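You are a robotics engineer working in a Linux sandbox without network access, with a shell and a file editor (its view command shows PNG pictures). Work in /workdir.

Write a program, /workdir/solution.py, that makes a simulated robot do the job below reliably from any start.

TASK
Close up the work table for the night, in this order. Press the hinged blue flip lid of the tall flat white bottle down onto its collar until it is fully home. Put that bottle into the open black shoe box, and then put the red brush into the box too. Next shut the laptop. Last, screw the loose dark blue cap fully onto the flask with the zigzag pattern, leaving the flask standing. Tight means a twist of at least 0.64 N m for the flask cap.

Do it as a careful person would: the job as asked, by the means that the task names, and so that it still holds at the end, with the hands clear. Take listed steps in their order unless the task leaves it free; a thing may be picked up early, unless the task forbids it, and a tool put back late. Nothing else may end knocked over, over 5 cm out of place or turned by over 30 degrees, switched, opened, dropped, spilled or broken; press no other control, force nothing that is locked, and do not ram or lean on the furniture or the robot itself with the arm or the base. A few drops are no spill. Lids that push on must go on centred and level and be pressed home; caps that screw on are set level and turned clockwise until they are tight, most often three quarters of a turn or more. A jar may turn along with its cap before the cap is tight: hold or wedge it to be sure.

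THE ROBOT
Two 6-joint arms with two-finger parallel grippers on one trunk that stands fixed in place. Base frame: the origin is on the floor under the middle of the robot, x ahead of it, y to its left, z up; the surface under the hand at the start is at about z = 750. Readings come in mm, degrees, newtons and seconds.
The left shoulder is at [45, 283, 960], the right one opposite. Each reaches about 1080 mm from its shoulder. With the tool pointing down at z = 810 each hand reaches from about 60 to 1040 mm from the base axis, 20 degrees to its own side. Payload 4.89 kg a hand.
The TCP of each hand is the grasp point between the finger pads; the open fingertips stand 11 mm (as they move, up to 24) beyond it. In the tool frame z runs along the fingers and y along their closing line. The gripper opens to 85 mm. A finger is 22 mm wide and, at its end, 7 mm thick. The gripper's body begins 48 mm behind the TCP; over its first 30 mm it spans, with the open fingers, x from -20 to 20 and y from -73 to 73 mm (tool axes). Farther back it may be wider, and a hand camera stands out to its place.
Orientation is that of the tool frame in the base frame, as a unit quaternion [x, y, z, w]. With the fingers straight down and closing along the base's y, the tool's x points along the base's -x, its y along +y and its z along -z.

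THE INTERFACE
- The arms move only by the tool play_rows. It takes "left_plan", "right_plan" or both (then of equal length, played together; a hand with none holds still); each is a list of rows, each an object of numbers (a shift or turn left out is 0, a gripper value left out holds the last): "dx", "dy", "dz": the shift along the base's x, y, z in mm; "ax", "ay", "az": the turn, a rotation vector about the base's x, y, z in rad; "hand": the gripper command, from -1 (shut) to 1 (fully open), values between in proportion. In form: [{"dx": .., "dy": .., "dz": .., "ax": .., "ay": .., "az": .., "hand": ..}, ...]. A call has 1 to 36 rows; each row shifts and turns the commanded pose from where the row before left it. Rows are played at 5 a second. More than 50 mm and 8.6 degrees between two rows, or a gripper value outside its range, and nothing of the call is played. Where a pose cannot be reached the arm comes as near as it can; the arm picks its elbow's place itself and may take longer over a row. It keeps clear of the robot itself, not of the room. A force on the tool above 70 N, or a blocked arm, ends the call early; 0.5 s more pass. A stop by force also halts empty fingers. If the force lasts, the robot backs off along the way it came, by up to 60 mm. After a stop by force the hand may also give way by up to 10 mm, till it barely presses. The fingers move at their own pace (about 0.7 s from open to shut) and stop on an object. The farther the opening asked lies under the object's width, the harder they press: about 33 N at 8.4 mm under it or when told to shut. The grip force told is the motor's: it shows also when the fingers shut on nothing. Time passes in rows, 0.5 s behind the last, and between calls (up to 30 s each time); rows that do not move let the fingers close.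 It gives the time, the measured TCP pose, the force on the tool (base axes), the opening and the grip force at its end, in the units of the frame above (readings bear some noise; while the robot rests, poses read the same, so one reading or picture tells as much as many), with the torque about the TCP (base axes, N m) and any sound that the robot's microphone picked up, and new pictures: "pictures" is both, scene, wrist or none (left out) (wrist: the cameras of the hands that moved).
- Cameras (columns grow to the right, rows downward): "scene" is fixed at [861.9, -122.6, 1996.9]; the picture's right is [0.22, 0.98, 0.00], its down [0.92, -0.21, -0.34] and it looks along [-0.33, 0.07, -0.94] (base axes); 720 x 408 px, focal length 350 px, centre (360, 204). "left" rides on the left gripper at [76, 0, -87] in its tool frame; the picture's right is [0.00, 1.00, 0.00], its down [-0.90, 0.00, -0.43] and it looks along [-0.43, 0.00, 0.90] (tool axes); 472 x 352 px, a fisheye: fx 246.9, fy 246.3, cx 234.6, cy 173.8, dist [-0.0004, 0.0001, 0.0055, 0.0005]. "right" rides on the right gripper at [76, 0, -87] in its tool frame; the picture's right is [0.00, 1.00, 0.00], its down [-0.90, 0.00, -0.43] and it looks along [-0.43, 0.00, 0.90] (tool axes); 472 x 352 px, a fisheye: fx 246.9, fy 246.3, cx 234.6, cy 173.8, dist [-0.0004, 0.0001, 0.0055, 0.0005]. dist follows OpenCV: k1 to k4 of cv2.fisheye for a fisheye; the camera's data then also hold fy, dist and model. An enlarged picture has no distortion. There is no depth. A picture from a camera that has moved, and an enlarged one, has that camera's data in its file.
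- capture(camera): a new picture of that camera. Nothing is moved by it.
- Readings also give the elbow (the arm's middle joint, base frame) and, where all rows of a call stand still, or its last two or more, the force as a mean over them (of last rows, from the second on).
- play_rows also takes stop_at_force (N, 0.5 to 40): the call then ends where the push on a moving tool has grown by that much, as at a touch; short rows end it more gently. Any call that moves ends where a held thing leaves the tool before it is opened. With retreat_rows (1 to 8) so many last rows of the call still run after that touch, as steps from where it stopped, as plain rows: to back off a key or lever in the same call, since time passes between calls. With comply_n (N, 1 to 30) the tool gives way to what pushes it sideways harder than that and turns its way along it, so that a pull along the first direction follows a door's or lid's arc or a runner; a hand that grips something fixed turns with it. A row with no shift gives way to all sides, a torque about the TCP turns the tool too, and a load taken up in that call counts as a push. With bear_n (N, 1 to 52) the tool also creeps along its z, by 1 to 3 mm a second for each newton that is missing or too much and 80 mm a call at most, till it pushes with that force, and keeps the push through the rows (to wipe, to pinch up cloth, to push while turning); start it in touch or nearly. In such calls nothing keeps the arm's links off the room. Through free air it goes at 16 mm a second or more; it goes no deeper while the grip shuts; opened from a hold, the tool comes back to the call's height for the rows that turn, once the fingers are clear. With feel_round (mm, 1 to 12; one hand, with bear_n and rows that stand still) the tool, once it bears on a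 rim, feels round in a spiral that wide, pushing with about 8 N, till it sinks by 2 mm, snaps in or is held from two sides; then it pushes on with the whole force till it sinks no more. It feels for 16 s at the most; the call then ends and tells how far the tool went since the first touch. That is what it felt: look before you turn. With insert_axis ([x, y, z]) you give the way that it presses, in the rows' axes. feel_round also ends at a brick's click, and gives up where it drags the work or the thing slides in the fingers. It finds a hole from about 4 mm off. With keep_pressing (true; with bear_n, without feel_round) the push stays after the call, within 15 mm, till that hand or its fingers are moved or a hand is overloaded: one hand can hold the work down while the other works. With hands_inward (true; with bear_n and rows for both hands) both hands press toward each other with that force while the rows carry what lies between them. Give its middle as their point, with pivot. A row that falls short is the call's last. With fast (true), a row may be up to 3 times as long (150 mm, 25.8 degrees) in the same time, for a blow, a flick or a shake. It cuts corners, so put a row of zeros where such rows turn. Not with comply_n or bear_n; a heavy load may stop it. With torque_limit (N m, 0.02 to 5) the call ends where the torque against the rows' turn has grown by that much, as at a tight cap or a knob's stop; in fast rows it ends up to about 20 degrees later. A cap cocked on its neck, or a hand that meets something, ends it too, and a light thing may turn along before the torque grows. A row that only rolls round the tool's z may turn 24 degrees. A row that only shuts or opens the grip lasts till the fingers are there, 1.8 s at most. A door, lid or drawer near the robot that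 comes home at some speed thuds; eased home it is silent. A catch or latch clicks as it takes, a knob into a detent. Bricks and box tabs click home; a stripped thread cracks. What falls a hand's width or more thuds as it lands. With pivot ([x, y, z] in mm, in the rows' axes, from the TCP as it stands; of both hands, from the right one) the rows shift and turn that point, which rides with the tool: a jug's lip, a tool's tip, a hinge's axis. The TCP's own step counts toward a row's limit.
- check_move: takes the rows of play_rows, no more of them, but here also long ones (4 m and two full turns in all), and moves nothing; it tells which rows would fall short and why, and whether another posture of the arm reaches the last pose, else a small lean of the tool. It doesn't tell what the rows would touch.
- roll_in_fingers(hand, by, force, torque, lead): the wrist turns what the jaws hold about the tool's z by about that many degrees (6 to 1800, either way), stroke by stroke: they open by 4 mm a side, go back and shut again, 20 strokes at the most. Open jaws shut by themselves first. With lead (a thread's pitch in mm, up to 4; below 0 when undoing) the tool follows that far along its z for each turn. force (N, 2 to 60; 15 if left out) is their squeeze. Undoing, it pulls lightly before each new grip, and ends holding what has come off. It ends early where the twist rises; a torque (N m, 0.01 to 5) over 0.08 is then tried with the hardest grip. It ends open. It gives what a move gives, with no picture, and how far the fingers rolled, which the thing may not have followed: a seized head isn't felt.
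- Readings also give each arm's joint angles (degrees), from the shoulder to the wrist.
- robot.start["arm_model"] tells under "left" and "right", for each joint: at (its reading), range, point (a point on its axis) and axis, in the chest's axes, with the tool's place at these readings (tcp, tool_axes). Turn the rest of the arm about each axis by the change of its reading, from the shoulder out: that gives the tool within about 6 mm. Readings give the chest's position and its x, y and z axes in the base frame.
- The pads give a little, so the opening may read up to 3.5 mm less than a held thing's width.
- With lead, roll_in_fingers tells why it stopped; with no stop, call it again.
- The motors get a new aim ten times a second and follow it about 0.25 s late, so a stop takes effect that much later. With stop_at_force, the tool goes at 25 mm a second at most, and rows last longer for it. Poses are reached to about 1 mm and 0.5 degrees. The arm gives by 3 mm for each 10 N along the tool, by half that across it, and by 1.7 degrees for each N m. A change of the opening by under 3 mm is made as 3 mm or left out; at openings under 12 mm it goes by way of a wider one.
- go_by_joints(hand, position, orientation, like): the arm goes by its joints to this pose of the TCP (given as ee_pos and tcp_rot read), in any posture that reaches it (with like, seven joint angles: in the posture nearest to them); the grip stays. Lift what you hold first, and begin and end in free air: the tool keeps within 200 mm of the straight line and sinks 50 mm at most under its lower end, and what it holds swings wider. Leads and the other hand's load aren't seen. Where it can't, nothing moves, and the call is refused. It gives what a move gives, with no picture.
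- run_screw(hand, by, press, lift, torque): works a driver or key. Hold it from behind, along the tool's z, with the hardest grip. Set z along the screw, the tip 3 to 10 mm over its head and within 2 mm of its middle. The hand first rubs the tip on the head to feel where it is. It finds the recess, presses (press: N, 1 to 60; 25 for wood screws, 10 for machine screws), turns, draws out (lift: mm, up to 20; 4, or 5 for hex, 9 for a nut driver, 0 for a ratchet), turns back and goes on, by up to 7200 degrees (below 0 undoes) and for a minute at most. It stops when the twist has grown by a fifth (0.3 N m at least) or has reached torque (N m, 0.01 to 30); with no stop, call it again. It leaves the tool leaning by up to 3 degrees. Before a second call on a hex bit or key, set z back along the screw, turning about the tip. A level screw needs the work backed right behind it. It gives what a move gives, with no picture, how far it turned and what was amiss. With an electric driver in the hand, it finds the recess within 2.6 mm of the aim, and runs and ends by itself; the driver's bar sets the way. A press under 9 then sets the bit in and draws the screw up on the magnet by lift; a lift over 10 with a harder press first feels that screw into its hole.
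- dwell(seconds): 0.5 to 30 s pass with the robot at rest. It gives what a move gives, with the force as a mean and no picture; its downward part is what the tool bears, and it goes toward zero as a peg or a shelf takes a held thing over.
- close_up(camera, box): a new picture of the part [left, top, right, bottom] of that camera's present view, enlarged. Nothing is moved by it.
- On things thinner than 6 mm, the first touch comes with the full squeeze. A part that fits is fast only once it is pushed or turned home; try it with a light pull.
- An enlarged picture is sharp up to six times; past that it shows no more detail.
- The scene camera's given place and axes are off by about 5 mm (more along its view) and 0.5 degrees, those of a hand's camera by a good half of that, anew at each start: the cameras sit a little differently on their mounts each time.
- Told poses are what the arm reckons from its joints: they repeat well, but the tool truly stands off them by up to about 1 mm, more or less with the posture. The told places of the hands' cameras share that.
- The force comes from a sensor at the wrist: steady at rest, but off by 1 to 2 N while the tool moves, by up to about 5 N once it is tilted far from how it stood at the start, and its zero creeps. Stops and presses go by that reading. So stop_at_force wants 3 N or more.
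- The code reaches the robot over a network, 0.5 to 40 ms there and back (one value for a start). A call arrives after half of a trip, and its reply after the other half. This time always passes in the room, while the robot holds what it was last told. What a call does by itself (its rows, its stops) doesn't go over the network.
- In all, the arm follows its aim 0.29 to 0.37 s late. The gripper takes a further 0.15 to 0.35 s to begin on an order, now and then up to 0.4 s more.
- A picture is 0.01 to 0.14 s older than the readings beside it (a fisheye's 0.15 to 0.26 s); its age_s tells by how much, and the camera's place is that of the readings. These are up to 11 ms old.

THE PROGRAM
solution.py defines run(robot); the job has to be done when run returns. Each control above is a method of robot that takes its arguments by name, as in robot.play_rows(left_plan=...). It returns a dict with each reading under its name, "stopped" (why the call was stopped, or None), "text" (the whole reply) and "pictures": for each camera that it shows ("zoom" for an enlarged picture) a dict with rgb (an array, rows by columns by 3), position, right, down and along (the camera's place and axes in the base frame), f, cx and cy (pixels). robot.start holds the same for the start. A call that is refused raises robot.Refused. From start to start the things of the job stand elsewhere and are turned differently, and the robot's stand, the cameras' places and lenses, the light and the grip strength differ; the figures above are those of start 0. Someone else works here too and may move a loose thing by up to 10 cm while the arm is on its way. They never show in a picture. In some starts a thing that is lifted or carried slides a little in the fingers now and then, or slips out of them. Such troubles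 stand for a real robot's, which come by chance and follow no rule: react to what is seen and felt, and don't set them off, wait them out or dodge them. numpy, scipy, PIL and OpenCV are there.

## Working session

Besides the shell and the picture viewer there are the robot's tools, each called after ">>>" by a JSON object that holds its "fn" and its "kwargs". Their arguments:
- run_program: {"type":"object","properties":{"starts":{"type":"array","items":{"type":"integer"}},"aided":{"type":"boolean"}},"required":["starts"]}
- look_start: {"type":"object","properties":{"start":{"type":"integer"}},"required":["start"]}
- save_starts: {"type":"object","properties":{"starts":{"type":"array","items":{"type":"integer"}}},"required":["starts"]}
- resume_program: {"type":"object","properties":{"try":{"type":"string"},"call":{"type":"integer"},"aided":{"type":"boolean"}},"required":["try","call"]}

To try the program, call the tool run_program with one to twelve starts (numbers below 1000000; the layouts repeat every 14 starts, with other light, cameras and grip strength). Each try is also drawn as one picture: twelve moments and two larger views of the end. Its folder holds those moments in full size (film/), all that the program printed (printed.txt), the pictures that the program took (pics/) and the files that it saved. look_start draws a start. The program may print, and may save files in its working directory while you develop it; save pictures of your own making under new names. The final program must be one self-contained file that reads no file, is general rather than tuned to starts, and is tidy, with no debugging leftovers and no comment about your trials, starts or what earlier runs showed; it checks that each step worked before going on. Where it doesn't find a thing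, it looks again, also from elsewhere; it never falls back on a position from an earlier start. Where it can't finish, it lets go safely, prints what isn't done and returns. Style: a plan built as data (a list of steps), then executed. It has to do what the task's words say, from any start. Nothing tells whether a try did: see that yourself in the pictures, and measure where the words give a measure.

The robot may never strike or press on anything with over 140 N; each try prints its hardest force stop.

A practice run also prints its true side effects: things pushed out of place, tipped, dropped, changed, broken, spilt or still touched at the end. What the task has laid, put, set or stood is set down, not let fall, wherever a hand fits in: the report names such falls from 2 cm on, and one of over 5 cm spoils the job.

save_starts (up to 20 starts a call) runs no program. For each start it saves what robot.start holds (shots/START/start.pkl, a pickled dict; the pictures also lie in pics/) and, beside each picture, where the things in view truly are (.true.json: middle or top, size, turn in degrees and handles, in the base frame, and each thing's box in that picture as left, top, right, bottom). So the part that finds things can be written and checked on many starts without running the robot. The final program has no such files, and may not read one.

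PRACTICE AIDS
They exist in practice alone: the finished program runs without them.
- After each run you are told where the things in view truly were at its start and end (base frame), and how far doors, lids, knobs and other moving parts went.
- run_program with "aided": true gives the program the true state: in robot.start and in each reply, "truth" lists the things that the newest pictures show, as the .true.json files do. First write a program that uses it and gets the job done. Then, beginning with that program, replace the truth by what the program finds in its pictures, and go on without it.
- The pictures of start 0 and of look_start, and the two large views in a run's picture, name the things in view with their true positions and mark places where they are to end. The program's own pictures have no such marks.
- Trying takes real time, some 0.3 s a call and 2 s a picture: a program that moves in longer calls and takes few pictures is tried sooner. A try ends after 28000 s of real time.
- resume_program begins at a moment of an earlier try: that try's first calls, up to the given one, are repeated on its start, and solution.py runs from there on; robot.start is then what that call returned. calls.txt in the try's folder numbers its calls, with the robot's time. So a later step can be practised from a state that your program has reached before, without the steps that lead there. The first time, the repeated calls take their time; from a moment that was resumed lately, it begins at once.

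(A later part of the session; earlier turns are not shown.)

```bash
cd /workdir && cat src/c_view.py src/e_bench.py
```

```text
# --------------------------------------------------------------------------- pictures

def ramp(value, low, high):
    return np.clip((value - low) / (high - low), 0, 1)


def ring(centre, radius, first=(1, 0, 0), second=(0, 1, 0), count=24):
    """Points of a circle in the plane of two directions."""
    angle = np.linspace(0, 2 * math.pi, count, endpoint=False)[:, None]
    return centre + radius * (np.cos(angle) * first + np.sin(angle) * second)


def grid(low, high, cell, z):
    """Points of a level grid, by rows of x and columns of y."""
    x, y = np.meshgrid(np.arange(low[0], high[0], cell), np.arange(low[1], high[1], cell), indexing="ij")
    return np.dstack([x, y, np.full_like(x, z)]).astype(float)


class View:
    """One picture with its camera. Colours are scaled so that the table is white."""

    def __init__(self, picture, shift, robot_balls):
        self.origin = np.array(picture["position"]) + shift
        self.axes = np.array([unit(picture[name]) for name in ("right", "down", "along")])
        self.focal = np.array([picture["f"], picture.get("fy", picture["f"])])
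        self.centre = np.array([picture["cx"], picture["cy"]]) - 0.5
        self.fisheye = picture["dist"] if picture.get("model") == "fisheye" else None
        rgb = cv2.GaussianBlur(picture["rgb"].astype(np.float32), (0, 0), 0.7)
        self.seen = self.unhidden(rgb.shape[:2], robot_balls)
        self.rgb = rgb / self.white(rgb)
        self.grey = self.rgb.mean(axis=2)
        self.glare = (rgb.min(axis=2) > 215) & (rgb.max(axis=2) > 248)
        self.rgb[self.glare] = self.grey[self.glare, None]
        self.shares = {}

    def project(self, points):
        local = (points - self.origin) @ self.axes.T
        aside = np.maximum(np.hypot(local[..., 0], local[..., 1]), 1e-6)
        angle = np.minimum(np.arctan2(aside, local[..., 2]), 1.5)
        if self.fisheye is None:
            radius = np.tan(angle)
        else:
            radius = angle * np.polyval([*self.fisheye[::-1], 1.0], angle * angle)
        return local[..., :2] * (radius / aside)[..., None] * self.focal + self.centre

    def sample(self, image, points):
        """An image of this view at the places of points in the room; zero outside."""
        pixels = self.project(points).astype(np.float32)
        values = cv2.remap(image, pixels.reshape(-1, pixels.shape[-2], 2), None, cv2.INTER_LINEAR)
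        return values.reshape(pixels.shape[:-1] + image.shape[2:])

    def steepness(self, points):
        """The sine of the angle at which the view looks down on points."""
        rays = self.origin - points
        return np.maximum(rays[..., 2], 0) / np.linalg.norm(rays, axis=-1)

    def unhidden(self, size, balls):
        """Where the picture shows neither the robot nor the rim of the lens."""
        seen = np.ones(size, np.uint8)
        if self.fisheye is not None:
            rows, columns = np.indices(size)
            seen[np.hypot(columns - self.centre[0], rows - self.centre[1]) > 1.04 * self.focal[0]] = 0
        for *middle, radius in balls:
            toward, distance = unit(middle - self.origin), np.linalg.norm(middle - self.origin)
            if distance > 1.5 * radius and toward @ self.axes[2] > 0.3:
                first = unit(cross(toward, self.axes[1]))
                outline = self.project(ring(middle, 1.1 * radius + 1, first, cross(toward, first), 12))
                cv2.fillConvexPoly(seen, cv2.convexHull(outline.round().astype(np.int32)), 0)
        return seen.astype(np.float32)

    def white(self, rgb):
        """The usual colour of the bright, plain parts of the picture."""
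        colours = rgb[self.seen > 0][::7]
        plain = colours[np.ptp(colours, axis=1) < 0.22 * colours.max(axis=1)]
        plain = plain if len(plain) > 200 else colours
        level = plain.mean(axis=1)
        low, high = np.percentile(level, [65, 90])
        return np.maximum(np.median(plain[(level >= low) & (level <= high)], axis=0), 20)

    def share(self, colour):
        """How much each pixel looks like a colour, from 0 to 1."""
        if colour not in self.shares:
            self.shares[colour] = colour(self).astype(np.float32)
        return self.shares[colour]


def blue(view):
    r, g, b = np.moveaxis(view.rgb, 2, 0)
    return np.maximum(ramp(b - r, 0.13, 0.27), ramp((b - r) / (b + 0.1), 0.3, 0.5)) * ramp(g - r, -0.01, 0.03)


def navy(view):
    r, g, b = np.moveaxis(view.rgb, 2, 0)
    return ramp((b - np.maximum(r, g)) / (b + 0.1), 0.07, 0.15) * ramp(np.abs(g - r), 0.09, 0.05) * ramp(view.grey, 0.85, 0.65)


def red(view):
    r, g, b = np.moveaxis(view.rgb, 2, 0)
    return ramp((r - g) / (r + 0.1), 0.15, 0.35) * ramp(g - b, 0.06, 0.02)


def brown(view):
    r, g, b = np.moveaxis(view.rgb, 2, 0)
    return ramp((r - b) / (r + 0.08), 0.14, 0.24) * ramp((g - b) / (g + 0.08), 0.06, 0.12)


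def dark(view):
    return ramp(view.grey, 0.62, 0.38) * ramp(np.ptp(view.rgb, axis=2), 0.14, 0.08)


def black(view):
    return ramp(view.grey, 0.42, 0.2) * ramp(np.ptp(view.rgb, axis=2), 0.12, 0.06)


def not_black(view):
    return ramp(view.grey, 0.16, 0.3)


def pale(view):
    return ramp(view.grey, 0.3, 0.55) * ramp(np.ptp(view.rgb, axis=2) / (view.grey + 0.1), 0.35, 0.2)


def bare(view):
    """Wide, even stretches of the table's own colour; glare counts for little."""
    level = np.log(view.grey + 0.1)
    detail = np.abs(cv2.GaussianBlur(level, (0, 0), 1.0) - cv2.GaussianBlur(level, (0, 0), 2.5))
    r, g, b = np.moveaxis(cv2.GaussianBlur(view.rgb, (0, 0), 1.5) / (view.grey[..., None] + 0.1), 2, 0)
    plain = (detail < 0.016) & (b - g < 0.018) & (np.maximum(r, g) - b < 0.07) & (view.grey > 0.5) & (view.seen > 0)
    plain = cv2.morphologyEx(plain.astype(np.uint8), cv2.MORPH_OPEN, cv2.getStructuringElement(cv2.MORPH_ELLIPSE, (11, 11)))
    _, labels, sizes, _ = cv2.connectedComponentsWithStats(plain)
    wide = plain * (sizes[:, cv2.CC_STAT_AREA] > 500)[labels]
    return cv2.dilate(wide, np.ones((3, 3), np.uint8)) * np.where(view.glare, 0.3, 1.0)


def heights(views):
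    """Two height maps of the work area: up to where no two views see bare table through it, and where they also agree in colour."""
    outline = np.full(grid(*WORK_AREA, CELL, TABLE).shape[:2], TABLE)
    tops = outline.copy()
    for z in np.arange(TABLE + 15, TABLE + 190, 12):
        points = grid(*WORK_AREA, CELL, z)
        filled = (sum(view.sample(view.share(bare), points) for view in views) < 1.5) & (outline > z - 46)
        outline[filled] = z
        points = points[filled]
        if len(points):
            colours = np.array([view.sample(view.rgb, points) for view in views])
            trust = np.array([view.sample(view.seen, points) * view.steepness(points) ** 2 for view in views])
            alike = np.abs(colours[:, None] - colours).max(axis=3) < 0.16
            filled[filled] = (alike * trust).sum(axis=1).max(axis=0) > 0.75 * trust.sum(axis=0)
            tops[ndimage.binary_opening(filled, np.ones((2, 2)))] = z
    return outline, tops


class Window:
    """The part of a view round a point, straightened, for comparing with a model's outline."""

    def __init__(self, view, centre, radius, size=180):
        self.view, self.size = view, size
        along = unit(centre - view.origin)
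        right = unit(cross(view.axes[1], along))
        self.axes = np.array([right, cross(along, right), along])
        self.scale = np.linalg.norm(centre - view.origin) * (size - 1) / (2 * radius)
        span = np.linspace(-radius, radius, size)
        self.points = centre + span[None, :, None] * self.axes[0] + span[:, None, None] * self.axes[1]
        self.seen = view.sample(view.seen, self.points)
        self.votes = {}

    def match(self, pieces, colours):
        """Per colour of some convex pieces (points, colour; later ones in front): votes, visible and whole area."""
        labels = np.zeros((self.size, self.size), np.uint8)
        for points, colour in pieces:
            local = (points - self.view.origin) @ self.axes.T
            pixels = local[:, :2] / np.maximum(local[:, 2:], 10) * self.scale + (self.size - 1) / 2
            cv2.fillConvexPoly(labels, cv2.convexHull((16 * pixels).round().astype(np.int32)), colours.index(colour) + 1, 8, 4)
        totals = []
        for label, colour in enumerate(colours, 1):
            if colour not in self.votes:
                vote = self.view.sample(2 * self.view.share(colour) - 1, self.points) * self.seen
                self.votes[colour] = cv2.merge([vote, self.seen, np.ones_like(vote)])
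            mask = cv2.compare(labels, label, cv2.CMP_EQ)
            totals.append(np.array(cv2.mean(self.votes[colour], mask)[:3]) * cv2.countNonZero(mask))
        return np.array(totals)


def climb(score, start, steps):
    """Parameters near `start` with the highest score."""
    best = np.array(start, float)
    for scale in (1.0, 0.4):
        simplex = np.vstack([np.zeros(len(steps)), np.eye(len(steps)) * scale]) - scale / 3
        found = optimize.minimize(lambda u, origin=best: -score(origin + u * steps), simplex[0], method="Nelder-Mead",
                                  options={"initial_simplex": simplex, "xatol": 0.03, "fatol": math.inf, "maxfev": 160})
        best = best + found.x * steps
    return best


# --------------------------------------------------------------------------- looking and moving about

class Bench:
    """What is known of the table, with the looks that keep it up to date and the moves that rely on it."""

    SURVEY = [(400, 400), (400, 130), (640, 130), (770, 130), (640, 400)]  # for the left hand; mirrored for the right

    def __init__(self, robot):
        self.rig = Rig(robot)
        self.arms = self.rig.arms
        self.things = [Bottle(), Box(), Brush(), Laptop(), Flask(), Cap()]
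        self.bottle, self.box, self.brush, self.laptop, self.flask, self.cap = self.things
        unknown = grid((400, WORK_AREA[0][1]), WORK_AREA[1], 80, TABLE + 260).reshape(-1, 3)
        self.clutter = np.column_stack([unknown, np.full(len(unknown), 60)])
        self.overview, self.accounted = [], None  # the last survey's views, and the known things' posts at that time
        self.inland = None  # how far each cell of the work area lies from the table's edge

    def obstacles(self, *without):
        """Posts of the known things that stand on the table, and posts of the clutter."""
        skipped = [*without, *(arm.held for arm in self.arms)]
        known = [thing.posts() for thing in self.things if thing.place is not None and thing not in skipped]
        return np.vstack([np.zeros((0, 4)), *known]), self.clutter

    def go(self, arm, goal, step=40.0):
        """Take a hand to a pose through free air; the other arm steps aside unless it holds something."""
        if arm.other.held is None:
            self.park(arm.other)
        self.travel(arm, goal, step)

    def travel(self, arm, goal, step=40.0):
        poses = arm.find_route(goal, self.obstacles())
        if poses is None:
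            raise Failed(f"the {arm.name} arm has no free way")
        if not arm.follow(poses, step):
            raise Failed(f"the {arm.name} arm was stopped on its way: {self.rig.state['stopped']}")

    def park(self, arm):
        if np.linalg.norm(arm.pose[0] - arm.parking[0]) > 20:
            self.travel(arm, arm.parking)

    def picture(self, arm):
        self.rig.call("dwell", seconds=0.5)
        picture = self.rig.call("capture", camera=arm.name)["pictures"][arm.name]
        return View(picture, arm.pose[1] @ arm.camera_shift, np.vstack([each.body() for each in self.arms]))

    def close_up(self, arm, view, point, radius):
        """An enlarged, unmasked picture of what lies round a point of the hand's present view."""
        half = view.focal[0] * radius / np.linalg.norm(point - view.origin)
        middle = np.clip(view.project(point), half, np.array(view.seen.shape[::-1]) - half)
        box = [int(edge) for edge in (*(middle - half), *(middle + half))]
        picture = self.rig.call("close_up", camera=arm.name, box=box)["pictures"]["zoom"]
        return View(picture, arm.pose[1] @ arm.camera_shift, [])

    def survey(self, things, shift=0):
        """Look over the whole table with both hands; find the things and map the clutter. Returns those not seen."""
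        views = []
        for arm in sorted(self.arms, key=lambda arm: np.linalg.norm(arm.pose[0] - arm.parking[0]), reverse=True):
            if arm.held is None:
                for x, y in self.SURVEY:
                    pose = np.array([x - shift, (y - shift) * arm.outward, TABLE + 410]), pointing(-shift * arm.outward / 2)
                    if arm.reaches([pose]):
                        self.go(arm, pose)
                        arm.open(WIDEST)
                        views.append(self.picture(arm))
        missing = [thing for thing in things if not thing.find(views)]
        outline, tops = heights(views)
        table = np.zeros(tops.shape, np.uint8)
        cv2.fillConvexPoly(table, cv2.convexHull(cv2.findNonZero(ndimage.binary_opening(outline == TABLE, iterations=6).astype(np.uint8))), 1)
        self.inland = cv2.distanceTransform(np.pad(table, 1), cv2.DIST_L2, 3)[1:-1, 1:-1] * CELL
        self.overview, self.accounted = views, self.obstacles()[0]
        self.clutter = self.clutter_of(outline, tops)
        return missing

    def clutter_of(self, outline, tops):
        """Posts for whatever two height maps show on the table besides the known things."""
        tops = ndimage.maximum_filter(np.where(tops > TABLE + 90, outline, tops), 2)
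        cells = (tops > TABLE + 30) & (self.inland > 25) & (np.indices(tops.shape) % 2 == 0).all(axis=0)
        posts = np.column_stack([grid(*WORK_AREA, CELL, TABLE)[cells][:, :2], tops[cells], np.where(tops[cells] > TABLE + 140, 14, 7)])
        known = np.vstack([self.accounted, self.obstacles()[0]])
        reach = known[:, 3] + np.where(known[:, 2] > TABLE + 60, 30, 14)
        posts = posts[(cdist(posts[:, :2], known[:, :2]) > reach).all(axis=1)]
        return posts if self.box.place is None else posts[self.box.beyond(posts) > 50]

    def refine_clutter(self, thing, views):
        """Map the clutter round a thing anew, with close views added."""
        old, new = self.clutter, self.clutter_of(*heights(self.overview + views))
        far, near = (cdist(posts[:, :2], [thing.place[:2]])[:, 0] for posts in (old, new))
        self.clutter = np.vstack([old[far > 130], new[near <= 130]])

    def viewpoints(self, arm, thing):
        """Up to three poses, turned well apart, from which a hand's camera sees the thing freely."""
        middle, poses = thing.middle(thing.place), []
        obstacles, screens = self.obstacles(), self.obstacles(thing)[0]
        other = arm.other.parked if arm.other.held is None else arm.other.body()
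        for turned in range(-120, 121, 30):
            for lean, farther in ((0, 0), (0, 80), (-12, 80), (20, 0), (20, 80), (35, 80)):
                rot = pointing(arm.bearing(middle) + turned, lean)
                eye = middle - (thing.distance + farther) * rot @ unit([-0.25, 0, 1])
                sight = np.column_stack([np.linspace(eye, middle + 30 * unit(eye - middle), 16), np.full(16, 12)])
                pose = eye - rot @ arm.camera, rot
                free = arm.reaches([pose], 14) and arm.room([pose], obstacles, WIDEST, other=other).min() >= MARGIN
                if free and gap_to_posts(sight, screens) > 0:
                    poses.append(pose)
                    break
        poses = [poses[k] for k in sorted({0, len(poses) // 2, len(poses) - 1})] if poses else []
        return poses[::-1] if poses and np.trace(poses[-1][1].T @ arm.pose[1]) > np.trace(poses[0][1].T @ arm.pose[1]) else poses

    def look_at(self, thing, arm=None):
        """Find the thing anew from close by; if it is not there, look over the table for it."""
        for attempt in range(5):
            idle = [each for each in self.arms if each.held is None]
            eyes = arm or min(idle, key=lambda each: apart(each.model.base, thing.place))
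            views, was = [], thing.position
            for pose in self.viewpoints(eyes, thing):
                self.go(eyes, pose)
                eyes.open(WIDEST)
                views.append(self.picture(eyes))
            found = bool(views) and thing.find(views, was)
            if found and apart(was, thing.place) < 40 and any(thing.still_there(view) for view in views[-1:]):
                return views
            if not found and attempt:
                self.survey([thing], 25 * (attempt - 1))
        raise Failed(f"the {thing.name} cannot be seen clearly")

    def confirm(self, arm, thing, tolerance=11.0):
        """Make sure, just before a touch, that the thing is where it was seen."""
        view = self.picture(arm)
        if not thing.still_there(view, tolerance):
            thing.find([view], thing.position)
            raise Failed(f"the {thing.name} is no longer where it was")
        return view

    def rating(self, arm, poses, opening, *without, load=None, other=None):
        """How much room a hand has in these poses; minus infinity if it would touch something known."""
        obstacles = self.obstacles(*without)[0], self.clutter[self.clutter[:, 2] > TABLE + 75]
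        known, clutter = arm.room(poses, obstacles, opening, load, arm.other.parked if other is None else other)
        if known < 3:
            return -math.inf
        slack = min(arm.model.slack(arm.model.solve(*pose)) for pose in poses)
        stretch = max(apart(poses[0][0], arm.model.base) - 650, 0)
        return min(2 * known, MARGIN) + min(3 * clutter - 2 * MARGIN, MARGIN) + 0.1 * min(known, clutter) + 0.2 * min(slack, 30) - 0.04 * stretch


def best(choices, what):
    """The choice with the highest rating, of (rating, ...) tuples."""
    choice = max(choices, key=lambda each: each[0], default=(-math.inf,))
    if choice[0] == -math.inf:
        raise Failed(f"there is no room to {what}")
    return choice[1:]
```

```bash
cd /workdir && cat src/d_things.py
```

```text
# --------------------------------------------------------------------------- the things of the job

def block(origin, axes, *spans):
    """Corners of a block that spans (from, to) along each of three directions."""
    return origin + np.array(list(itertools.product(*spans)), float) @ np.array(axes)


def row_of_posts(start, end, radius):
    """Posts from one top point to another."""
    count = int(apart(start, end) / radius) + 2
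    return np.column_stack([np.linspace(start, end, count), np.full(count, radius)])


class Thing:
    """A thing with a model; `place` holds x, y and whatever else the model needs."""

    name = ""
    colours = {}  # the model's colours with their weights; it is spotted by a level patch of the first
    level, patch, round_patch = TABLE, (0, 0), False
    extent, steps, tries = 0, (), 2  # radius of the model; first steps of a fit, and how many guesses it follows up
    enough = 0.4
    distance = 0  # from which it is best looked at

    def __init__(self):
        self.place = None

    @property
    def position(self):
        return at(self.place, self.level)

    def guesses(self, x, y, yaw):
        """Places to start a fit from, given where the coloured patch lies."""
        return [(x, y)]

    def pieces(self, place, eye):
        """The coloured convex pieces that show the thing from a viewpoint."""
        raise NotImplementedError

    def middle(self, place):
        return at(place, self.level)

    def posts(self):
        """The thing as an obstacle."""
        raise NotImplementedError

    def template(self, yaw, cell):
        """Weights that favour the colour inside the patch and not round it."""
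        length, width = self.patch
        rim = 0.15 * width + 8
        reach = math.ceil((math.hypot(length, width) / 2 + rim) / cell)
        offsets = grid((-reach, -reach), (reach + 1, reach + 1), 1, 0) * cell
        along, across = np.abs(offsets @ heading(yaw)), np.abs(offsets @ heading(yaw + 90))
        beyond = np.hypot(along, across) - length / 2 if self.round_patch else np.maximum(along - length / 2, across - width / 2)
        inside, outside = beyond < -1, (beyond > 3) & (beyond < rim)
        return (inside / inside.sum() - 0.8 * outside / outside.sum()).astype(np.float32)

    def spots(self, views, low, high, count=3):
        """The likeliest (score, x, y, yaw) of the coloured patch, from all views laid over each other at its height."""
        cell = min(8.0, self.patch[1] / 10)
        margin = self.patch[0]
        points = grid(np.subtract(low, margin), np.add(high, margin), cell, self.level)
        total, weight = np.zeros(points.shape[:2], np.float32), np.full(points.shape[:2], 0.05, np.float32)
        for view in views:
            trust = view.sample(view.seen, points) * view.steepness(points) ** 4
            total += trust * view.sample(view.share(next(iter(self.colours))), points)
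            weight += trust
        yaws = [0] if self.round_patch else range(0, 180, 6)
        scores = np.array([cv2.filter2D(total / weight, -1, self.template(yaw, cell)) for yaw in yaws])
        best = np.where(((points[..., :2] >= low) & (points[..., :2] <= high)).all(axis=2), scores.max(axis=0), 0)
        found = []
        while len(found) < count and best.max() > 0.25:
            index = np.unravel_index(best.argmax(), best.shape)
            found.append((best.max(), *points[index][:2], yaws[scores[(slice(None), *index)].argmax()]))
            best[np.linalg.norm(points - points[index], axis=2) < self.patch[1]] = 0
        return found

    def fit(self, views, guesses):
        """The best place near some guesses, with how well it matches (up to 1); None if no view shows it."""
        middle = np.mean([self.middle(guess) for guess in guesses], axis=0)
        facing = [view for view in views if view.sample(view.seen, ring(middle, self.extent / 3)).mean() > 0.3]
        facing.sort(key=lambda view: apart(view.origin, middle) + 0.3 * view.origin[2])
        windows = [Window(view, middle, self.extent) for view in facing[:8]]
        if not windows:
            return None, 0.0

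        def match(place):
            return sum(window.match(self.pieces(place, window.view.origin), list(self.colours)) for window in windows)

        def score(place):
            """Colours that the table has too can only count against a place."""
            votes, visible, _ = match(place).T
            return (votes - visible * [colour in (pale, not_black) for colour in self.colours]) @ list(self.colours.values())

        starts = sorted(guesses, key=score)[-self.tries:]
        place = max((climb(score, start, self.steps) for start in starts), key=score)
        return place, min(votes / max(visible, 0.6 * whole) for votes, visible, whole in match(place) if whole)

    def find(self, views, near=None, reach=170.0):
        """Update the place from the views, anywhere on the table or only near a point; True if it was seen."""
        low, high = WORK_AREA if near is None else (near[:2] - reach, near[:2] + reach)
        fits = [(score, *self.fit(views, self.guesses(*spot))) for score, *spot in self.spots(views, low, high)]
        _, place, self.quality = max(fits, key=lambda fit: fit[0] * fit[2], default=(0, None, 0.0))
        if self.quality >= self.enough:
            self.move_to(place)
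        return self.quality >= self.enough

    def move_to(self, place):
        self.place = np.array(place, float)

    def still_there(self, view, tolerance=11.0):
        place, self.quality = self.fit([view], [self.place])
        return self.quality >= 0.5 * self.enough and apart(place, self.place) < tolerance


class Portable(Thing):
    """A thing that a hand carries. Its frame stands on the table, turned with it."""

    opening, widths = WIDEST, (0, 0)  # of the jaws before the grip, and least and most in it
    standoff, floor = 80, TABLE
    slide = 20  # how far it can slide down in the fingers and still be held

    def frame(self, place=None):
        place = self.place if place is None else place
        return at(place, self.floor), turn(UP, place[2] if len(place) > 2 else 0)

    def grasps(self):
        """Poses of the hand in the thing's frame, each with a bonus."""
        raise NotImplementedError

    def balls(self):
        """The thing's bulk in its frame."""
        raise NotImplementedError

    def posts(self):
        balls = placed(self.balls(), self.frame())
        return balls + np.outer(balls[:, 3], [0, 0, 1, 0])


class Bottle(Portable):
    """Place: x, y, the direction in which the lid shuts, the lid's angle."""

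    name, colours = "bottle", {blue: 1}
    level, patch, round_patch = TABLE + 205, (40, 40), True
    extent, steps, distance = 65, (4, 4, 15, 20), 200
    opening, widths, slide = 80, (35, 60), 52
    SHUT = 40  # pictures do not tell smaller angles from a shut lid

    def guesses(self, x, y, yaw):
        return [(x, y, facing, lid) for facing in range(0, 360, 20) for lid in (110, 50)] + [(x, y, 0, 0)]

    def on_lid(self, place, angle, out, above):
        """A point of the lid at an angle: `out` from the hinge along it and `above` its inner face."""
        forward, lifted = heading(place[2]), turn(heading(place[2] - 90), angle)
        return at(place, self.level + 2) - 19.6 * forward + lifted @ (out * forward + above * UP)

    def pieces(self, place, eye):
        collar = np.vstack([ring(at(place, z), 19.6) for z in (self.level - 17, self.level)])
        angle = max(place[3], 0)
        along = unit(self.on_lid(place, angle, 1, 0) - self.on_lid(place, angle, 0, 0))
        lid = np.vstack([ring(self.on_lid(place, angle, 19.6, above), 19.6, along, heading(place[2] + 90)) for above in (-1.5, 8)])
        return [(collar, blue), (lid, blue)]

    def move_to(self, place):
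        shut = place[3] < self.SHUT and self.place is not None  # a shut lid does not show which way the bottle faces
        super().move_to([*place[:2], self.place[2], 0] if shut else place)

    def grasps(self):
        return [(0, (180 * UP, pointing(yaw))) for yaw in (90, -90)]

    def balls(self):
        body = [(0, y, z, 23) for y in (-18, 0, 18) for z in (15, 55, 95, 135)]
        lid = self.on_lid(np.zeros(3), max(self.place[3], 0), 20, -10) - TABLE * UP
        return np.array(body + [(0, 0, 165, 25), (0, 0, 198, 21), (*lid, 24)])

    def berths(self, box):
        """Places in the box: across either end."""
        return [(*(box.position + along * heading(box.place[2]))[:2], box.place[2] + way) for along in (-112, 112) for way in (0, 180)]


class Box(Thing):
    """Place: x, y, the direction of its length."""

    name, colours = "box", {brown: 1}
    level, patch = TABLE + 116, (305, 185)
    extent, steps, distance = 230, (6, 6, 3), 380

    def guesses(self, x, y, yaw):
        return [(x, y, yaw)]

    def pieces(self, place, eye):
        axes = heading(place[2]), heading(place[2] + 90), UP
        return [(block(at(place, self.level), axes, (-152, 152), (-92, 92), (0,)), brown)]

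    def posts(self):
        axes = heading(self.place[2]), heading(self.place[2] + 90), UP
        corners = block(self.position, axes, (-157, 157), (-97, 97), (0,))[[0, 1, 3, 2, 0]]
        return np.vstack([row_of_posts(a, b, 5) for a, b in zip(corners, corners[1:])])

    def beyond(self, points):
        """How far points lie outside the box's walls, seen from above."""
        offsets = np.abs((points[..., :2] - self.place[:2]) @ turn(UP, self.place[2])[:2, :2])
        return (offsets - np.array(self.patch) / 2).max(axis=-1)


class Brush(Portable):
    """Place: x and y of the middle of its length, the direction of its head."""

    name, colours = "brush", {red: 1, dark: 0.7}
    level, patch = TABLE + 38, (80, 36)
    extent, steps, distance = 120, (4, 4, 4), 340
    opening, widths, standoff = 54, (30, 44), 100

    def guesses(self, x, y, yaw):
        return [(*(np.array([x, y, 0]) - 54 * heading(way))[:2], way) for way in (yaw, yaw + 180)]

    def pieces(self, place, eye):
        origin, axes = at(place, TABLE), (heading(place[2]), heading(place[2] + 90), UP)
        handle = np.vstack([block(origin, axes, (-4,), (-9, 9), (22, 32)), block(origin, axes, (-55,), (-8, 8), (10, 20))])
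        return [(handle, dark), (block(origin, axes, (-3, 22), (-10, 10), (26, 34)), red),
                (block(origin, axes, (20, 95), (-17.5, 17.5), (27, 37)), red)]

    def grasps(self):
        found = []
        for along, lean, yaw in itertools.product((45, 65, 84), (0, 13, 22, 31), (0, 180)):
            bonus = -0.1 * lean - 0.08 * (along - 45)
            found.append((bonus, (np.array([along, 0, 36.0]), turn([0, 1, 0], lean) @ pointing(yaw))))
        return found

    def balls(self):
        head = [(x, 0, 21, 19) for x in (35, 56, 77)]
        return np.array(head + [(x, 0, 30 + 0.22 * x, 11) for x in range(-86, 20, 20)], float)

    def berths(self, box):
        """Places in the box: along its length."""
        return [(*(box.position + along * heading(box.place[2]))[:2], box.place[2] + way)
                for along in (-45, -30, -15, 15, 30, 45) for way in (0, 180)]


class Laptop(Thing):
    """Place: x and y of the middle of its hinge, the direction in which the lid shuts, the lid's angle."""

    name, colours = "laptop", {dark: 1, pale: 0.3}
    level, patch = TABLE + 16, (312, 217)
    extent, steps, tries, distance = 300, (8, 8, 3, 8), 6, 450

    def guesses(self, x, y, yaw):
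        ways = [way for way in (yaw - 90, yaw + 90) if self.place is None or abs(wrap(way - self.place[2])) < 90]
        return [(*(np.array([x, y, 0]) - 108 * heading(way))[:2], way, lid) for way in ways for lid in (110, 55, 0)]

    def middle(self, place):
        return at(place, self.level + 40) + 60 * heading(place[2])

    def lid_axes(self, place, angle):
        """Directions along the lid, along the hinge and out of the lid's back."""
        lifted = turn(heading(place[2] - 90), angle)
        return lifted @ heading(place[2]), heading(place[2] + 90), lifted @ UP

    def pieces(self, place, eye):
        hinge, lid = at(place, self.level), self.lid_axes(place, max(place[3], 0))
        screen = [(block(hinge, lid, (25, 205), (-147, 147), (0,)), pale)] if (eye - hinge) @ lid[2] < -40 else []
        return [(block(hinge, self.lid_axes(place, 0), (-4, 213), (-155, 155), (-12, -2)), dark),
                (block(hinge, lid, (0, 215), (-155, 155), (0, 4)), dark)] + screen

    def posts(self):
        rows = []
        for angle, out in itertools.product((0, self.place[3]), range(10, 215, 28)):
            along, across, _ = self.lid_axes(self.place, max(angle, 0))
            rows.append(row_of_posts(*(self.position + 10 * UP + out * along + side * across for side in (-148, 148)), 14))
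        return np.vstack(rows)


class Flask(Thing):
    """Place: x, y."""

    name, colours = "flask", {black: 1, not_black: 0.3}
    level, patch, round_patch = TABLE + 200, (58, 58), True
    extent, steps, distance = 90, (4, 4), 260
    enough = 0.5
    MOUTH = 30.9

    def pieces(self, place, eye):
        body = np.vstack([ring(at(place, self.level - 90), 35), ring(at(place, self.level), 41)])
        return [(body, not_black), (ring(at(place, self.level), 29.5), black)]

    def posts(self):
        return np.array([[*self.position, 38]])

    def mouth(self, view):
        """The middle of the mouth, from the inner edge of its bright rim in one enlarged view; None if unclear."""
        centre, radii = self.position, np.arange(20, 41, 0.1)
        spokes = ring(np.zeros(3), 1, count=90)
        for _ in range(2):
            grey = view.sample(view.grey, centre + spokes[:, None] * radii[:, None])
            rise = ndimage.gaussian_filter1d(np.log(grey + 0.25), 3, axis=1, order=1)
            peaks = (rise == ndimage.maximum_filter1d(rise, 15, axis=1)) & (rise > 0.5 * rise.max(axis=1, keepdims=True))
            edge = centre + spokes * radii[peaks.argmax(axis=1), None]
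            circle = optimize.least_squares(lambda c, edge=edge: np.hypot(*(edge[:, :2] - c[:2]).T) - c[2],
                                            [*centre[:2], self.MOUTH], loss="cauchy", f_scale=0.3)
            centre = at(circle.x, self.level)
        if (np.abs(circle.fun) < 0.5).mean() < 0.6 or abs(circle.x[2] - self.MOUTH) > 2.5:
            return None
        return view.origin + (centre - view.origin) * self.MOUTH / circle.x[2]


class Cap(Portable):
    """Place: x, y."""

    name, colours = "cap", {navy: 1}
    level, patch, round_patch = TABLE + 23, (66, 66), True
    extent, steps, distance = 60, (4, 4), 260
    opening, widths = WIDEST, (60, 70)
    PROFILE = (0, 31), (2, 33), (23, 33)  # depth under its top and radius

    def pieces(self, place, eye):
        return [(np.vstack([ring(at(place, z), 32.5) for z in (self.floor + 1, self.level - 1)]), navy)]

    def rest_on(self, place, floor):
        self.place, self.floor, self.level = np.array(place[:2]), floor, floor + 23

    def grasps(self):
        return [(0, (23 * UP, pointing(yaw))) for yaw in range(0, 360, 20)]

    def balls(self):
        return np.column_stack([ring(11.5 * UP, 22, count=8), np.full(8, 12)])

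    def middle_in(self, view, guess, axes):
        """From one enlarged view near the fingers: the middle of the cap's top, and the direction of its axis."""
        window = Window(view, guess, 62, 360)

        def shape(change):
            tipped = turn(axes[:, 1], change[3]) @ axes
            return guess + change[:3], tipped

        def match(change):
            top, tipped = shape(change)
            rims = [ring(top + depth * tipped[:, 2], radius, tipped[:, 0], tipped[:, 1], 48) for depth, radius in self.PROFILE]
            return window.match([(np.vstack(rims), navy)], [navy])[0]

        change = climb(lambda change: match(change)[0], np.zeros(4), (3, 3, 3, 4))
        votes, _, whole = match(change)
        top, tipped = shape(change)
        return (top, -tipped[:, 2]) if votes > 0.5 * whole else None
```

```bash
cd /workdir && cat src/f_steps.py src/g_cap.py src/h_plan.py src/dev.py
```

```text
# --------------------------------------------------------------------------- picking up and setting down

def approach(bench, arm, thing, pose):
    """Go to the standoff behind a pose, check that the thing is still there, and feel the rest of the way."""
    start = backed(pose, thing.standoff)
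    bench.go(arm, start)
    bench.confirm(arm, thing)
    if not arm.follow([pose], 10, stop_at_force=5):
        arm.follow([start], 15)
        raise Failed(f"the fingers met something on their way to the {thing.name}")


def pick(bench, arm, thing, grasp):
    """Take the thing with a grasp given in its frame, and lift it clear."""
    pose = composed(thing.frame(), grasp)
    arm.open(thing.opening)
    approach(bench, arm, thing, pose)
    if not thing.widths[0] <= arm.squeeze() <= thing.widths[1]:
        width = arm.opening
        arm.open(thing.opening)
        arm.follow([backed(pose, thing.standoff)], 15)
        raise Failed(f"the jaws shut to {width:.0f} mm, not on the {thing.name}")
    arm.holds(thing, grasp)
    gripped, leaning = arm.opening, pose[1][2, 2] > -0.99
    way = [backed(pose, thing.standoff)] if leaning else []
    if arm.follow([backed(pose, 10)], 5):
        arm.follow([*way, clear_above(bench, arm, way[0] if way else pose)], 20)
    still_held(arm)
    if abs(arm.opening - gripped) > 2.5 and not leaning:
        set_down(bench, arm, thing.place[:3])
        raise Failed(f"the {thing.name} slid in the fingers and was set down again")


def still_held(arm):
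    if not arm.held.widths[0] <= arm.opening <= arm.held.widths[1]:
        thing = arm.held
        thing.move_to([*composed(arm.pose, inverse(arm.grasp))[0][:2], *thing.place[2:]])
        arm.holds(None)
        raise Failed(f"the {thing.name} slipped out of the fingers")


def clear_above(bench, arm, pose):
    """The lowest pose straight above at which hand and load have the full margin to the known things."""
    poses = [raised(pose, height) for height in range(arm.held.slide + 15, 260, 15)]
    gaps = [arm.room([each], bench.obstacles(), arm.opening, arm.load)[0] for each in poses]
    return poses[int(np.argmax(np.minimum(gaps, MARGIN + 5)))]


def carry(bench, arm, goal):
    try:
        bench.go(arm, goal, 28)
    finally:
        still_held(arm)


def set_down(bench, arm, place):
    """From above a place, lower the held thing until it stands, let go and draw back."""
    thing = arm.held
    pose = composed(thing.frame(place), arm.grasp)
    above = arm.pose
    if arm.follow([raised(pose, thing.slide + 8)], 10, stop_at_force=4):
        arm.follow([raised(pose, -12)], 3, stop_at_force=4)
    still_held(arm)
    if arm.pose[0][2] > pose[0][2] + thing.slide + 15:
        arm.follow([above], 15)
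        still_held(arm)
        raise Failed(f"the {thing.name} met something on its way down")
    arm.open(min(arm.opening + 18, WIDEST))
    arm.holds(None)
    thing.place = np.array([*place, *thing.place[len(place):]])
    arm.follow([backed(arm.pose, 70)], 15)


def rate_place(bench, arm, thing, grasp, place):
    pose = composed(thing.frame(place), grasp)
    load = placed(thing.balls(), inverse(grasp))
    if not arm.reaches([raised(pose, height) for height in range(0, 201, 40)]):
        return -math.inf
    return bench.rating(arm, [pose], thing.widths[1] + 12, thing, load=load)


def free_places(bench, thing):
    """Places on the bare table with room all round, nearest first."""
    points = sorted(grid(*WORK_AREA, CELL, TABLE)[::5, ::5][bench.inland[::5, ::5] > 70], key=lambda point: apart(point, thing.place))
    posts = np.vstack(bench.obstacles(thing))
    turns = [[thing.place[2] + turned] for turned in (0, -45, 45, -90, 90)] if len(thing.place) > 2 else [[]]
    for point, direction in itertools.product(points, turns):
        place = (*point[:2], *direction)
        balls = placed(thing.balls(), thing.frame(place))
        cells = ((balls[:, :2] - WORK_AREA[0]) / CELL).round().astype(int)
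        if gap_to_posts(balls, posts) >= 35 and bench.inland.take(np.ravel_multi_index(cells.T, bench.inland.shape, "clip")).min() > 50:
            yield place


def lay_down(bench, arm):
    """Put the held thing on a free place of the table where it is easy to take again."""
    thing = arm.held
    upright = [grasp for _, grasp in thing.grasps() if grasp[1][2, 2] < -0.99][:2]
    choices = []
    for place in [tuple(thing.place[:3]), *itertools.islice(free_places(bench, thing), 0, 600, 4)]:
        again = max(rate_place(bench, arm, thing, grasp, place) for grasp in upright)
        choices.append((rate_place(bench, arm, thing, arm.grasp, place) + max(again, 0) - 0.03 * apart(place, thing.place), place))
    place, = best(choices, f"lay the {thing.name} down")
    carry(bench, arm, clear_above(bench, arm, composed(thing.frame(place), arm.grasp)))
    set_down(bench, arm, place)


def rated_grasps(bench, thing):
    """(rating, arm, grasp) of the ways to take a thing, best first."""
    found = []
    for arm, (bonus, grasp) in itertools.product(bench.arms, thing.grasps()):
        pose = composed(thing.frame(), grasp)
        poses = [backed(pose, distance) for distance in (0, thing.standoff / 2, thing.standoff)]
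        found.append((bonus + bench.rating(arm, poses, thing.opening, thing), arm, grasp))
    return sorted((each for each in found if each[0] > -math.inf), key=lambda each: -each[0])


def rated_berths(bench, arm, thing, grasp):
    """(rating, place) in the box; places far from the things that are still to be handled are preferred."""
    later = [other.place for other in (bench.brush, bench.flask) if other is not thing]
    return [(rate_place(bench, arm, thing, grasp, berth) + 0.02 * min(apart(berth, place) for place in later), berth)
            for berth in thing.berths(bench.box)]


def put_in_box(bench, thing):
    """Put a thing into the box; first move it to a free place if no grasp suits both where it is and the box."""
    bench.look_at(bench.box)
    for last_chance in (False, False, True):
        bench.refine_clutter(thing, bench.look_at(thing))
        grasps = rated_grasps(bench, thing)
        direct = [(min(rating, max(rated_berths(bench, arm, thing, grasp))[0]) + 0.1 * rating, arm, grasp) for rating, arm, grasp in grasps[:24]]
        if last_chance or max((each[0] for each in direct), default=0) > ROOMY:
            break
        arm, grasp = best(grasps, f"take the {thing.name}")
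        pick(bench, arm, thing, grasp)
        lay_down(bench, arm)
    arm, grasp = best(direct, f"put the {thing.name} into the box")
    pick(bench, arm, thing, grasp)
    for _ in range(3):
        berth, = best(rated_berths(bench, arm, thing, grasp), f"put the {thing.name} into the box")
        carry(bench, arm, clear_above(bench, arm, composed(thing.frame(berth), grasp)))
        view = bench.picture(arm)
        if bench.box.still_there(view):
            return set_down(bench, arm, berth)
        bench.box.find([view], bench.box.position)
    raise Failed("the box is no longer where it was")


def is_in_box(bench, thing):
    bench.look_at(thing)
    return bench.box.beyond(placed(thing.balls(), thing.frame())).max() < 0


# --------------------------------------------------------------------------- the two lids

def shut_flip_lid(bench):
    """Tip the lid over with the flat side of the shut fingers, then press it home."""
    bottle = bench.bottle
    bench.look_at(bottle)
    forward = heading(bottle.place[2])
    first = float(np.clip(bottle.place[3] + 10, 25, 90))
    points = [bottle.on_lid(bottle.place, angle, 32, 8) - 11 * forward + fingertip(0) * UP for angle in np.linspace(first, 18, 6)]
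    points.insert(0, points[0] - 22 * forward - 5 * UP if first > 75 else points[0] + 12 * (UP - forward))
    choices = []
    for arm, (bonus, way) in itertools.product(bench.arms, ((5, 180), (0, 0))):
        poses = [(point, pointing(bottle.place[2] + way)) for point in [points[0] + 60 * UP, *points]]
        choices.append((bonus + bench.rating(arm, poses, 0, bottle), arm, poses))
    arm, poses = best(choices, "reach the flip lid")
    bench.go(arm, poses[0])
    bench.confirm(arm, bottle)
    arm.squeeze()
    try:
        if not arm.follow(poses[1:2], 10, stop_at_force=4):
            raise Failed("the fingers met something behind the flip lid")
        bench.confirm(arm, bottle)
        arm.follow(poses[2:], 4)
        if arm.shift(-22 * UP, 2, stop_at_force=4):
            raise Failed("the fingers found no lid to press")
        arm.play([{"dx": 0.0}] * 8, bear_n=36)
        above = arm.pose[0][2] - fingertip(0) - (bottle.level + 10)
    finally:
        arm.follow([(at(arm.pose[0], poses[0][0][2]), arm.pose[1])], 15)
    print(f"  the flip lid was pressed down to {above:+.1f} mm from home")
    if abs(above) > 2.5:
        raise Failed("the flip lid did not go home")


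def flip_lid_is_shut(bench):
    bench.look_at(bench.bottle)
    return bench.bottle.place[3] < Bottle.SHUT


def shut_laptop(bench):
    """Push the back of the lid along its arc with the shut fingers, and press it down at the end."""
    laptop = bench.laptop
    bench.look_at(laptop)

    def pose(angle, out, aside, last_lean):
        along, across, back = laptop.lid_axes(laptop.place, angle)
        lean = np.interp(angle, [0, 70], [last_lean, 0])
        rot = pointing(laptop.place[2], lean)
        edge = [-11 * math.tanh((angle - lean) / 10), 0, fingertip(0)]
        return laptop.position + out * along + aside * across + 6 * back - rot @ edge, rot

    choices = []
    for arm, out, aside, last_lean in itertools.product(bench.arms, (190, 160), (0, -50, 50, -100, 100), (25, 40)):
        poses = [pose(angle, out, aside, last_lean) for angle in np.linspace(max(laptop.place[3], 0) + 16, 7, 13)]
        poses.insert(0, raised(poses[0], 85))
        choices.append((bench.rating(arm, poses, 0, laptop) - 0.03 * abs(aside) + 0.1 * out, arm, poses))
    arm, poses = best(choices, "reach the laptop's lid")
    bench.go(arm, poses[0])
    bench.confirm(arm, laptop, 18)
    arm.squeeze()
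    try:
        if not arm.follow(poses[1:2], 10, stop_at_force=5) or not arm.follow(poses[2:], 10, stop_at_force=25):
            raise Failed("the hand met something while it pushed the laptop's lid")
        arm.shift(-45 * UP, 3, stop_at_force=10)
        above = placed(gripper_balls(0), arm.pose)[:, 2].min() - 7 - (TABLE + 24)
    finally:
        arm.shift(60 * UP, 15)
    print(f"  the laptop's lid was pressed down to {above:+.1f} mm from shut")
    laptop.place[3] = 0
    if abs(above) > 7:
        raise Failed("the laptop's lid did not come down onto its base")


def laptop_is_shut(bench):
    bench.look_at(bench.laptop)
    return bench.laptop.place[3] < 12


# --------------------------------------------------------------------------- the flask's cap

def beside_mouth(arm, flask, turned):
    """A pose from which the camera looks down into the mouth, past a cap in the fingers."""
    yaw = arm.bearing(flask.position) + turned
    return flask.position + 70 * heading(yaw) + 60 * UP, pointing(yaw)


def stroke(arm, flask, height=25):
    """Poses on the cap through one clockwise stroke of the wrist."""
    return [(flask.position + height * UP, pointing(arm.bearing(flask.position) + turned)) for turned in range(100, -121, -20)]


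def rated_holds(bench, holder):
    """(rating, poses) of the ways to hold the flask from the side, out of the way of the hand that turns."""
    flask, turner = bench.flask, holder.other
    busy = stroke(turner, flask)[::2] + [beside_mouth(turner, flask, turned) for turned in range(-80, 101, 45)]
    if not all(turner.reaches([pose, raised(pose, 60)]) for pose in busy):
        return []
    swept = np.vstack([turner.balls(pose, WIDEST) for pose in busy])
    found = []
    for yaw, lean in itertools.product(range(0, 360, 10), (68, 60)):
        grip = at(flask.place, TABLE + 110), pointing(yaw, lean)
        poses = [backed(grip, distance) for distance in (3, 45, 90, 130)]
        found.append((bench.rating(holder, poses, WIDEST, flask, bench.cap, other=swept) + 0.3 * lean, poses))
    return found


def see_mouth(bench, arm, turned):
    """Look into the flask from one side; the middle of its mouth as the camera sees it."""
    flask = bench.flask
    carry(bench, arm, beside_mouth(arm, flask, turned))
    middle = flask.mouth(bench.close_up(arm, bench.picture(arm), flask.position, 55))
    if middle is None or apart(middle, flask.place) > 12:
        raise Failed("the flask is no longer where it was")
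    return middle


def hold_flask(bench, holder):
    flask = bench.flask
    poses, = best(rated_holds(bench, holder), "hold the flask")
    see_mouth(bench, holder.other, -80)
    holder.open(WIDEST)
    bench.travel(holder, poses[-1])
    see_mouth(bench, holder.other, -80)
    holder.holds(flask)
    if not holder.follow(poses[:1], 10, stop_at_force=4):
        raise Failed("the fingers met something on their way to the flask")
    if not 68 < holder.squeeze() < 78:
        raise Failed(f"the jaws shut to {holder.opening:.0f} mm, not on the flask")


def release_flask(holder):
    holder.open(WIDEST)
    holder.follow([backed(holder.pose, 125)], 15)
    holder.holds(None)


def set_cap_on(bench, arm):
    """Lower the held cap onto the mouth, whose true middle lies between two sightings from opposite sides."""
    flask = bench.flask
    flask.move_to((see_mouth(bench, arm, -80) + see_mouth(bench, arm, 100))[:2] / 2)
    arm.follow(stroke(arm, flask, 60)[:1] + stroke(arm, flask, 42)[:1], 15)
    still_held(arm)
    arm.settle(stroke(arm, flask, 42)[0], 0.3)
    touched = not arm.follow(stroke(arm, flask, 15)[:1], 2, stop_at_force=5)
    still_held(arm)
    print("   touched", touched, (arm.pose[0] - flask.position).round(1), arm.read("force"))
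    if not touched:
        raise Failed("the cap did not come down on the flask")


def turn_cap(bench, arm):
    """Turn the cap stroke by stroke until it is tight; returns the twist reached and the degrees turned."""
    flask, total = bench.flask, 0.0
    zero = arm.twist()
    for _ in range(3):
        before = arm.pose
        free = arm.play([{"az": -math.radians(6.1)}] * 36, bear_n=6, torque_limit=0.35)
        twist = arm.twist() - zero
        total += (20 - angle_about(UP, before[1][:, 0], arm.pose[1][:, 0])) % 360 - 20
        print("   stroke", round(total), (arm.pose[0] - flask.position).round(1), arm.read("force"), arm.read("moment"), round(twist, 2))
        for _ in range(0 if free else 4):
            if twist > TIGHT:
                return twist, total
            before = arm.pose
            arm.play([{"az": -math.radians(0.8)}] * 30, torque_limit=max(TIGHT + 0.05 - twist, 0.05))
            twist = arm.twist() - zero
            total -= angle_about(UP, before[1][:, 0], arm.pose[1][:, 0])
            print("   slow", round(total), (arm.pose[0] - flask.position).round(1), arm.read("force"), arm.read("moment"), round(twist, 2))
        arm.open(WIDEST)
        arm.follow(stroke(arm, flask)[-2::-1])
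        arm.squeeze()
    return twist, total


def screw_cap_on(bench):
    """One hand takes the cap; the other holds the flask while the cap is set on and turned tight."""
    flask, cap = bench.flask, bench.cap
    bench.look_at(flask)
    bench.look_at(cap)
    holds = {arm: max((rating for rating, _ in rated_holds(bench, arm.other)), default=-math.inf) for arm in bench.arms}
    arm, grasp = best([(rating + holds[arm], arm, grasp) for rating, arm, grasp in rated_grasps(bench, cap)],
                      "turn the cap while the other hand holds the flask")
    pick(bench, arm, cap, grasp)
    hold_flask(bench, arm.other)
    set_cap_on(bench, arm)
    twist, turned = turn_cap(bench, arm)
    print(f"  the cap was turned by {turned:.0f} degrees, up to a twist of {twist:.2f} N m")
    arm.open(WIDEST)
    arm.holds(None)
    cap.rest_on(flask.place, flask.level)
    arm.shift(60 * UP, 15)
    release_flask(arm.other)


def cap_is_on(bench):
    bench.look_at(bench.cap)
    return bench.cap.floor > TABLE and apart(bench.cap.place, bench.flask.place) < 15


# --------------------------------------------------------------------------- the plan

def find_everything(bench):
    missing = bench.things
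    for shift in (0, 30, 60):
        missing = missing and bench.survey(missing, shift)
    if missing:
        raise Failed("not found: " + ", ".join(thing.name for thing in missing))


def let_go(bench):
    """Empty the hands: the flask stays where it stands, anything else is laid down."""
    for arm in bench.arms:
        if arm.held is bench.flask:
            release_flask(arm)
    for arm in bench.arms:
        if arm.held is not None:
            lay_down(bench, arm)


def clear_hands(bench):
    for arm in sorted(bench.arms, key=lambda arm: -arm.pose[0][2]):
        bench.park(arm)


Step = collections.namedtuple("Step", "task act check")

PLAN = [
    Step("find the things on the table", find_everything, None),
    Step("press the bottle's flip lid home", shut_flip_lid, flip_lid_is_shut),
    Step("put the bottle into the box", lambda bench: put_in_box(bench, bench.bottle), lambda bench: is_in_box(bench, bench.bottle)),
    Step("put the brush into the box", lambda bench: put_in_box(bench, bench.brush), lambda bench: is_in_box(bench, bench.brush)),
    Step("shut the laptop", shut_laptop, laptop_is_shut),
    Step("screw the cap onto the flask", screw_cap_on, cap_is_on),
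    Step("take the hands clear", clear_hands, None),
]


def carry_out(bench, step):
    """Attempt a step until its check passes; True if it did."""
    for _ in range(ATTEMPTS):
        try:
            let_go(bench)
            step.act(bench)
            if step.check is None or step.check(bench):
                return True
            print("  the check shows that it is not done")
        except (Failed, bench.rig.robot.Refused) as trouble:
            print(f"  {trouble}")
    return False


def run(robot):
    bench = Bench(robot)
    for number, step in enumerate(PLAN):
        print(f"{number + 1}. {step.task}")
        if not carry_out(bench, step):
            carry_out(bench, PLAN[-1])
            print("Not done: " + "; ".join(each.task for each in PLAN[number:-1] or PLAN[-1:]))
            return
    print("Done.")


# ---- dev only
import pickle as _pk, time as _tm
_T = {}; _LOG = []; _N = [0]; _F = open('dev.txt', 'w'); _print = print
def _log(*a): _print(*a, file=_F, flush=True)
def print(*a):
    _log(*a)
    if not str(a[0]).startswith('   '): _print(*a)
def _truth(name):
    T = _T; P = lambda n: np.array(T[n]['centre'], float)
    try:
        if name == 'bottle': return np.array([*P('cream cleaner')[:2], T['cream cleaner']['yaw'] - 90, T['cream cleaner flip lid']['now']])
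        if name == 'box': return np.array([*P('shoe box')[:2], T['shoe box']['yaw']])
        if name == 'brush': return np.array([*P('red sole brush')[:2], T['red sole brush']['yaw'] + 90])
        if name == 'laptop': return np.array([*T['laptop lid']['pivot'][:2], azimuth(np.cross(UP, T['laptop lid']['axis'])), T['laptop lid']['now']])
        if name == 'flask': return P('zigzag-patterned flask')[:2]
        if name == 'cap': return P('flask cap')[:2]
    except KeyError: return None
_WATCH = ('cream cleaner', 'shoe box', 'red sole brush', 'zigzag-patterned flask', 'flask cap', 'pump collar', 'steel bowl')
_call = Rig.call
def _logged(self, name, **a):
    r = _call(self, name, **a); _N[0] += 1
    for t in r.get('truth', []):
        o = _T.get(t['name'])
        if o and t['name'] in _WATCH and t['name'] not in [dict(bottle='cream cleaner', brush='red sole brush', cap='flask cap').get(x.held.name) for x in self.arms if x.held] and (np.abs(np.subtract(o['centre'], t['centre'])).max() > 1.5 or abs(o.get('tilt', 0) - t.get('tilt', 0)) > 1 or abs(wrap(o['yaw'] - t['yaw'])) > 2):
            print(f"      [truth {_N[0]}] {t['name']} {o['centre']} -> {t['centre']} yaw {o['yaw']}->{t['yaw']} tilt {t.get('tilt')}")
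        _T[t['name']] = t
    for arm in self.arms:
        if arm.held is not None and name == 'play_rows' and arm.name + '_plan' in a:
            t = _T[dict(bottle='cream cleaner', brush='red sole brush', cap='flask cap', flask='zigzag-patterned flask')[arm.held.name]] if _T else dict(centre=arm.pose[0])
            print(f"      [hold {_N[0]} t={r['time']}] {arm.held.name} tcp {arm.pose[0].round(0)} w {arm.opening} g {arm.read('gripper_force')} F {arm.read('force')} M {arm.read('moment')} in hand {(arm.pose[1].T @ (t['centre'] - arm.pose[0])).round(0)} tilt {t.get('tilt')}")
    heard = [x for x in r['text'].split('\n') if x.startswith('heard')]
    if r.get('stopped') or heard: print(f"      [call {_N[0]} t={r.get('time')}] {str(r.get('stopped'))[:110]} {heard or ''}")
    if r.get('pictures'):
        _LOG.append((_N[0], name, a, r['pictures'], {k: v for k, v in self.state.items() if k not in ('pictures', 'truth')}, dict(_T), [(x.camera_shift, x.load) for x in self.arms]))
    return r
Rig.call = _logged
_find = Thing.find
def _found(self, views, *a, **k):
    ok = _find(self, views, *a, **k); t = _truth(self.name); e = ''
    if ok and t is not None:
        e = self.place[:len(t)] - t
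        if len(e) > 2: e[2] = wrap(e[2], 180 if self.name == 'box' else 360)
        e = f'err {e.round(1)}'
    print(f"    [find {_N[0]}] {self.name} {len(views)}v {ok} q{self.quality:.2f} {None if self.place is None else self.place.round(0)} {e}")
    return ok
Thing.find = _found
_best = best
def best(choices, what):
    choices = list(choices); c = max(choices, key=lambda e: e[0], default=(-math.inf,))
    print(f"    [best] {what}: {c[0]:.0f} of {sum(e[0] > -math.inf for e in choices)}/{len(choices)}", [e.name for e in c if isinstance(e, Arm)])
    return _best(choices, what)
_run = run
def run(robot):
    np.set_printoptions(suppress=True, linewidth=200)
    for t in robot.start.get('truth', []): _T[t['name']] = t
    t0 = _tm.process_time()
    try: _run(robot)
    finally:
        _log('cpu', round(_tm.process_time() - t0)); _pk.dump(_LOG, open('log.pkl', 'wb'))
```

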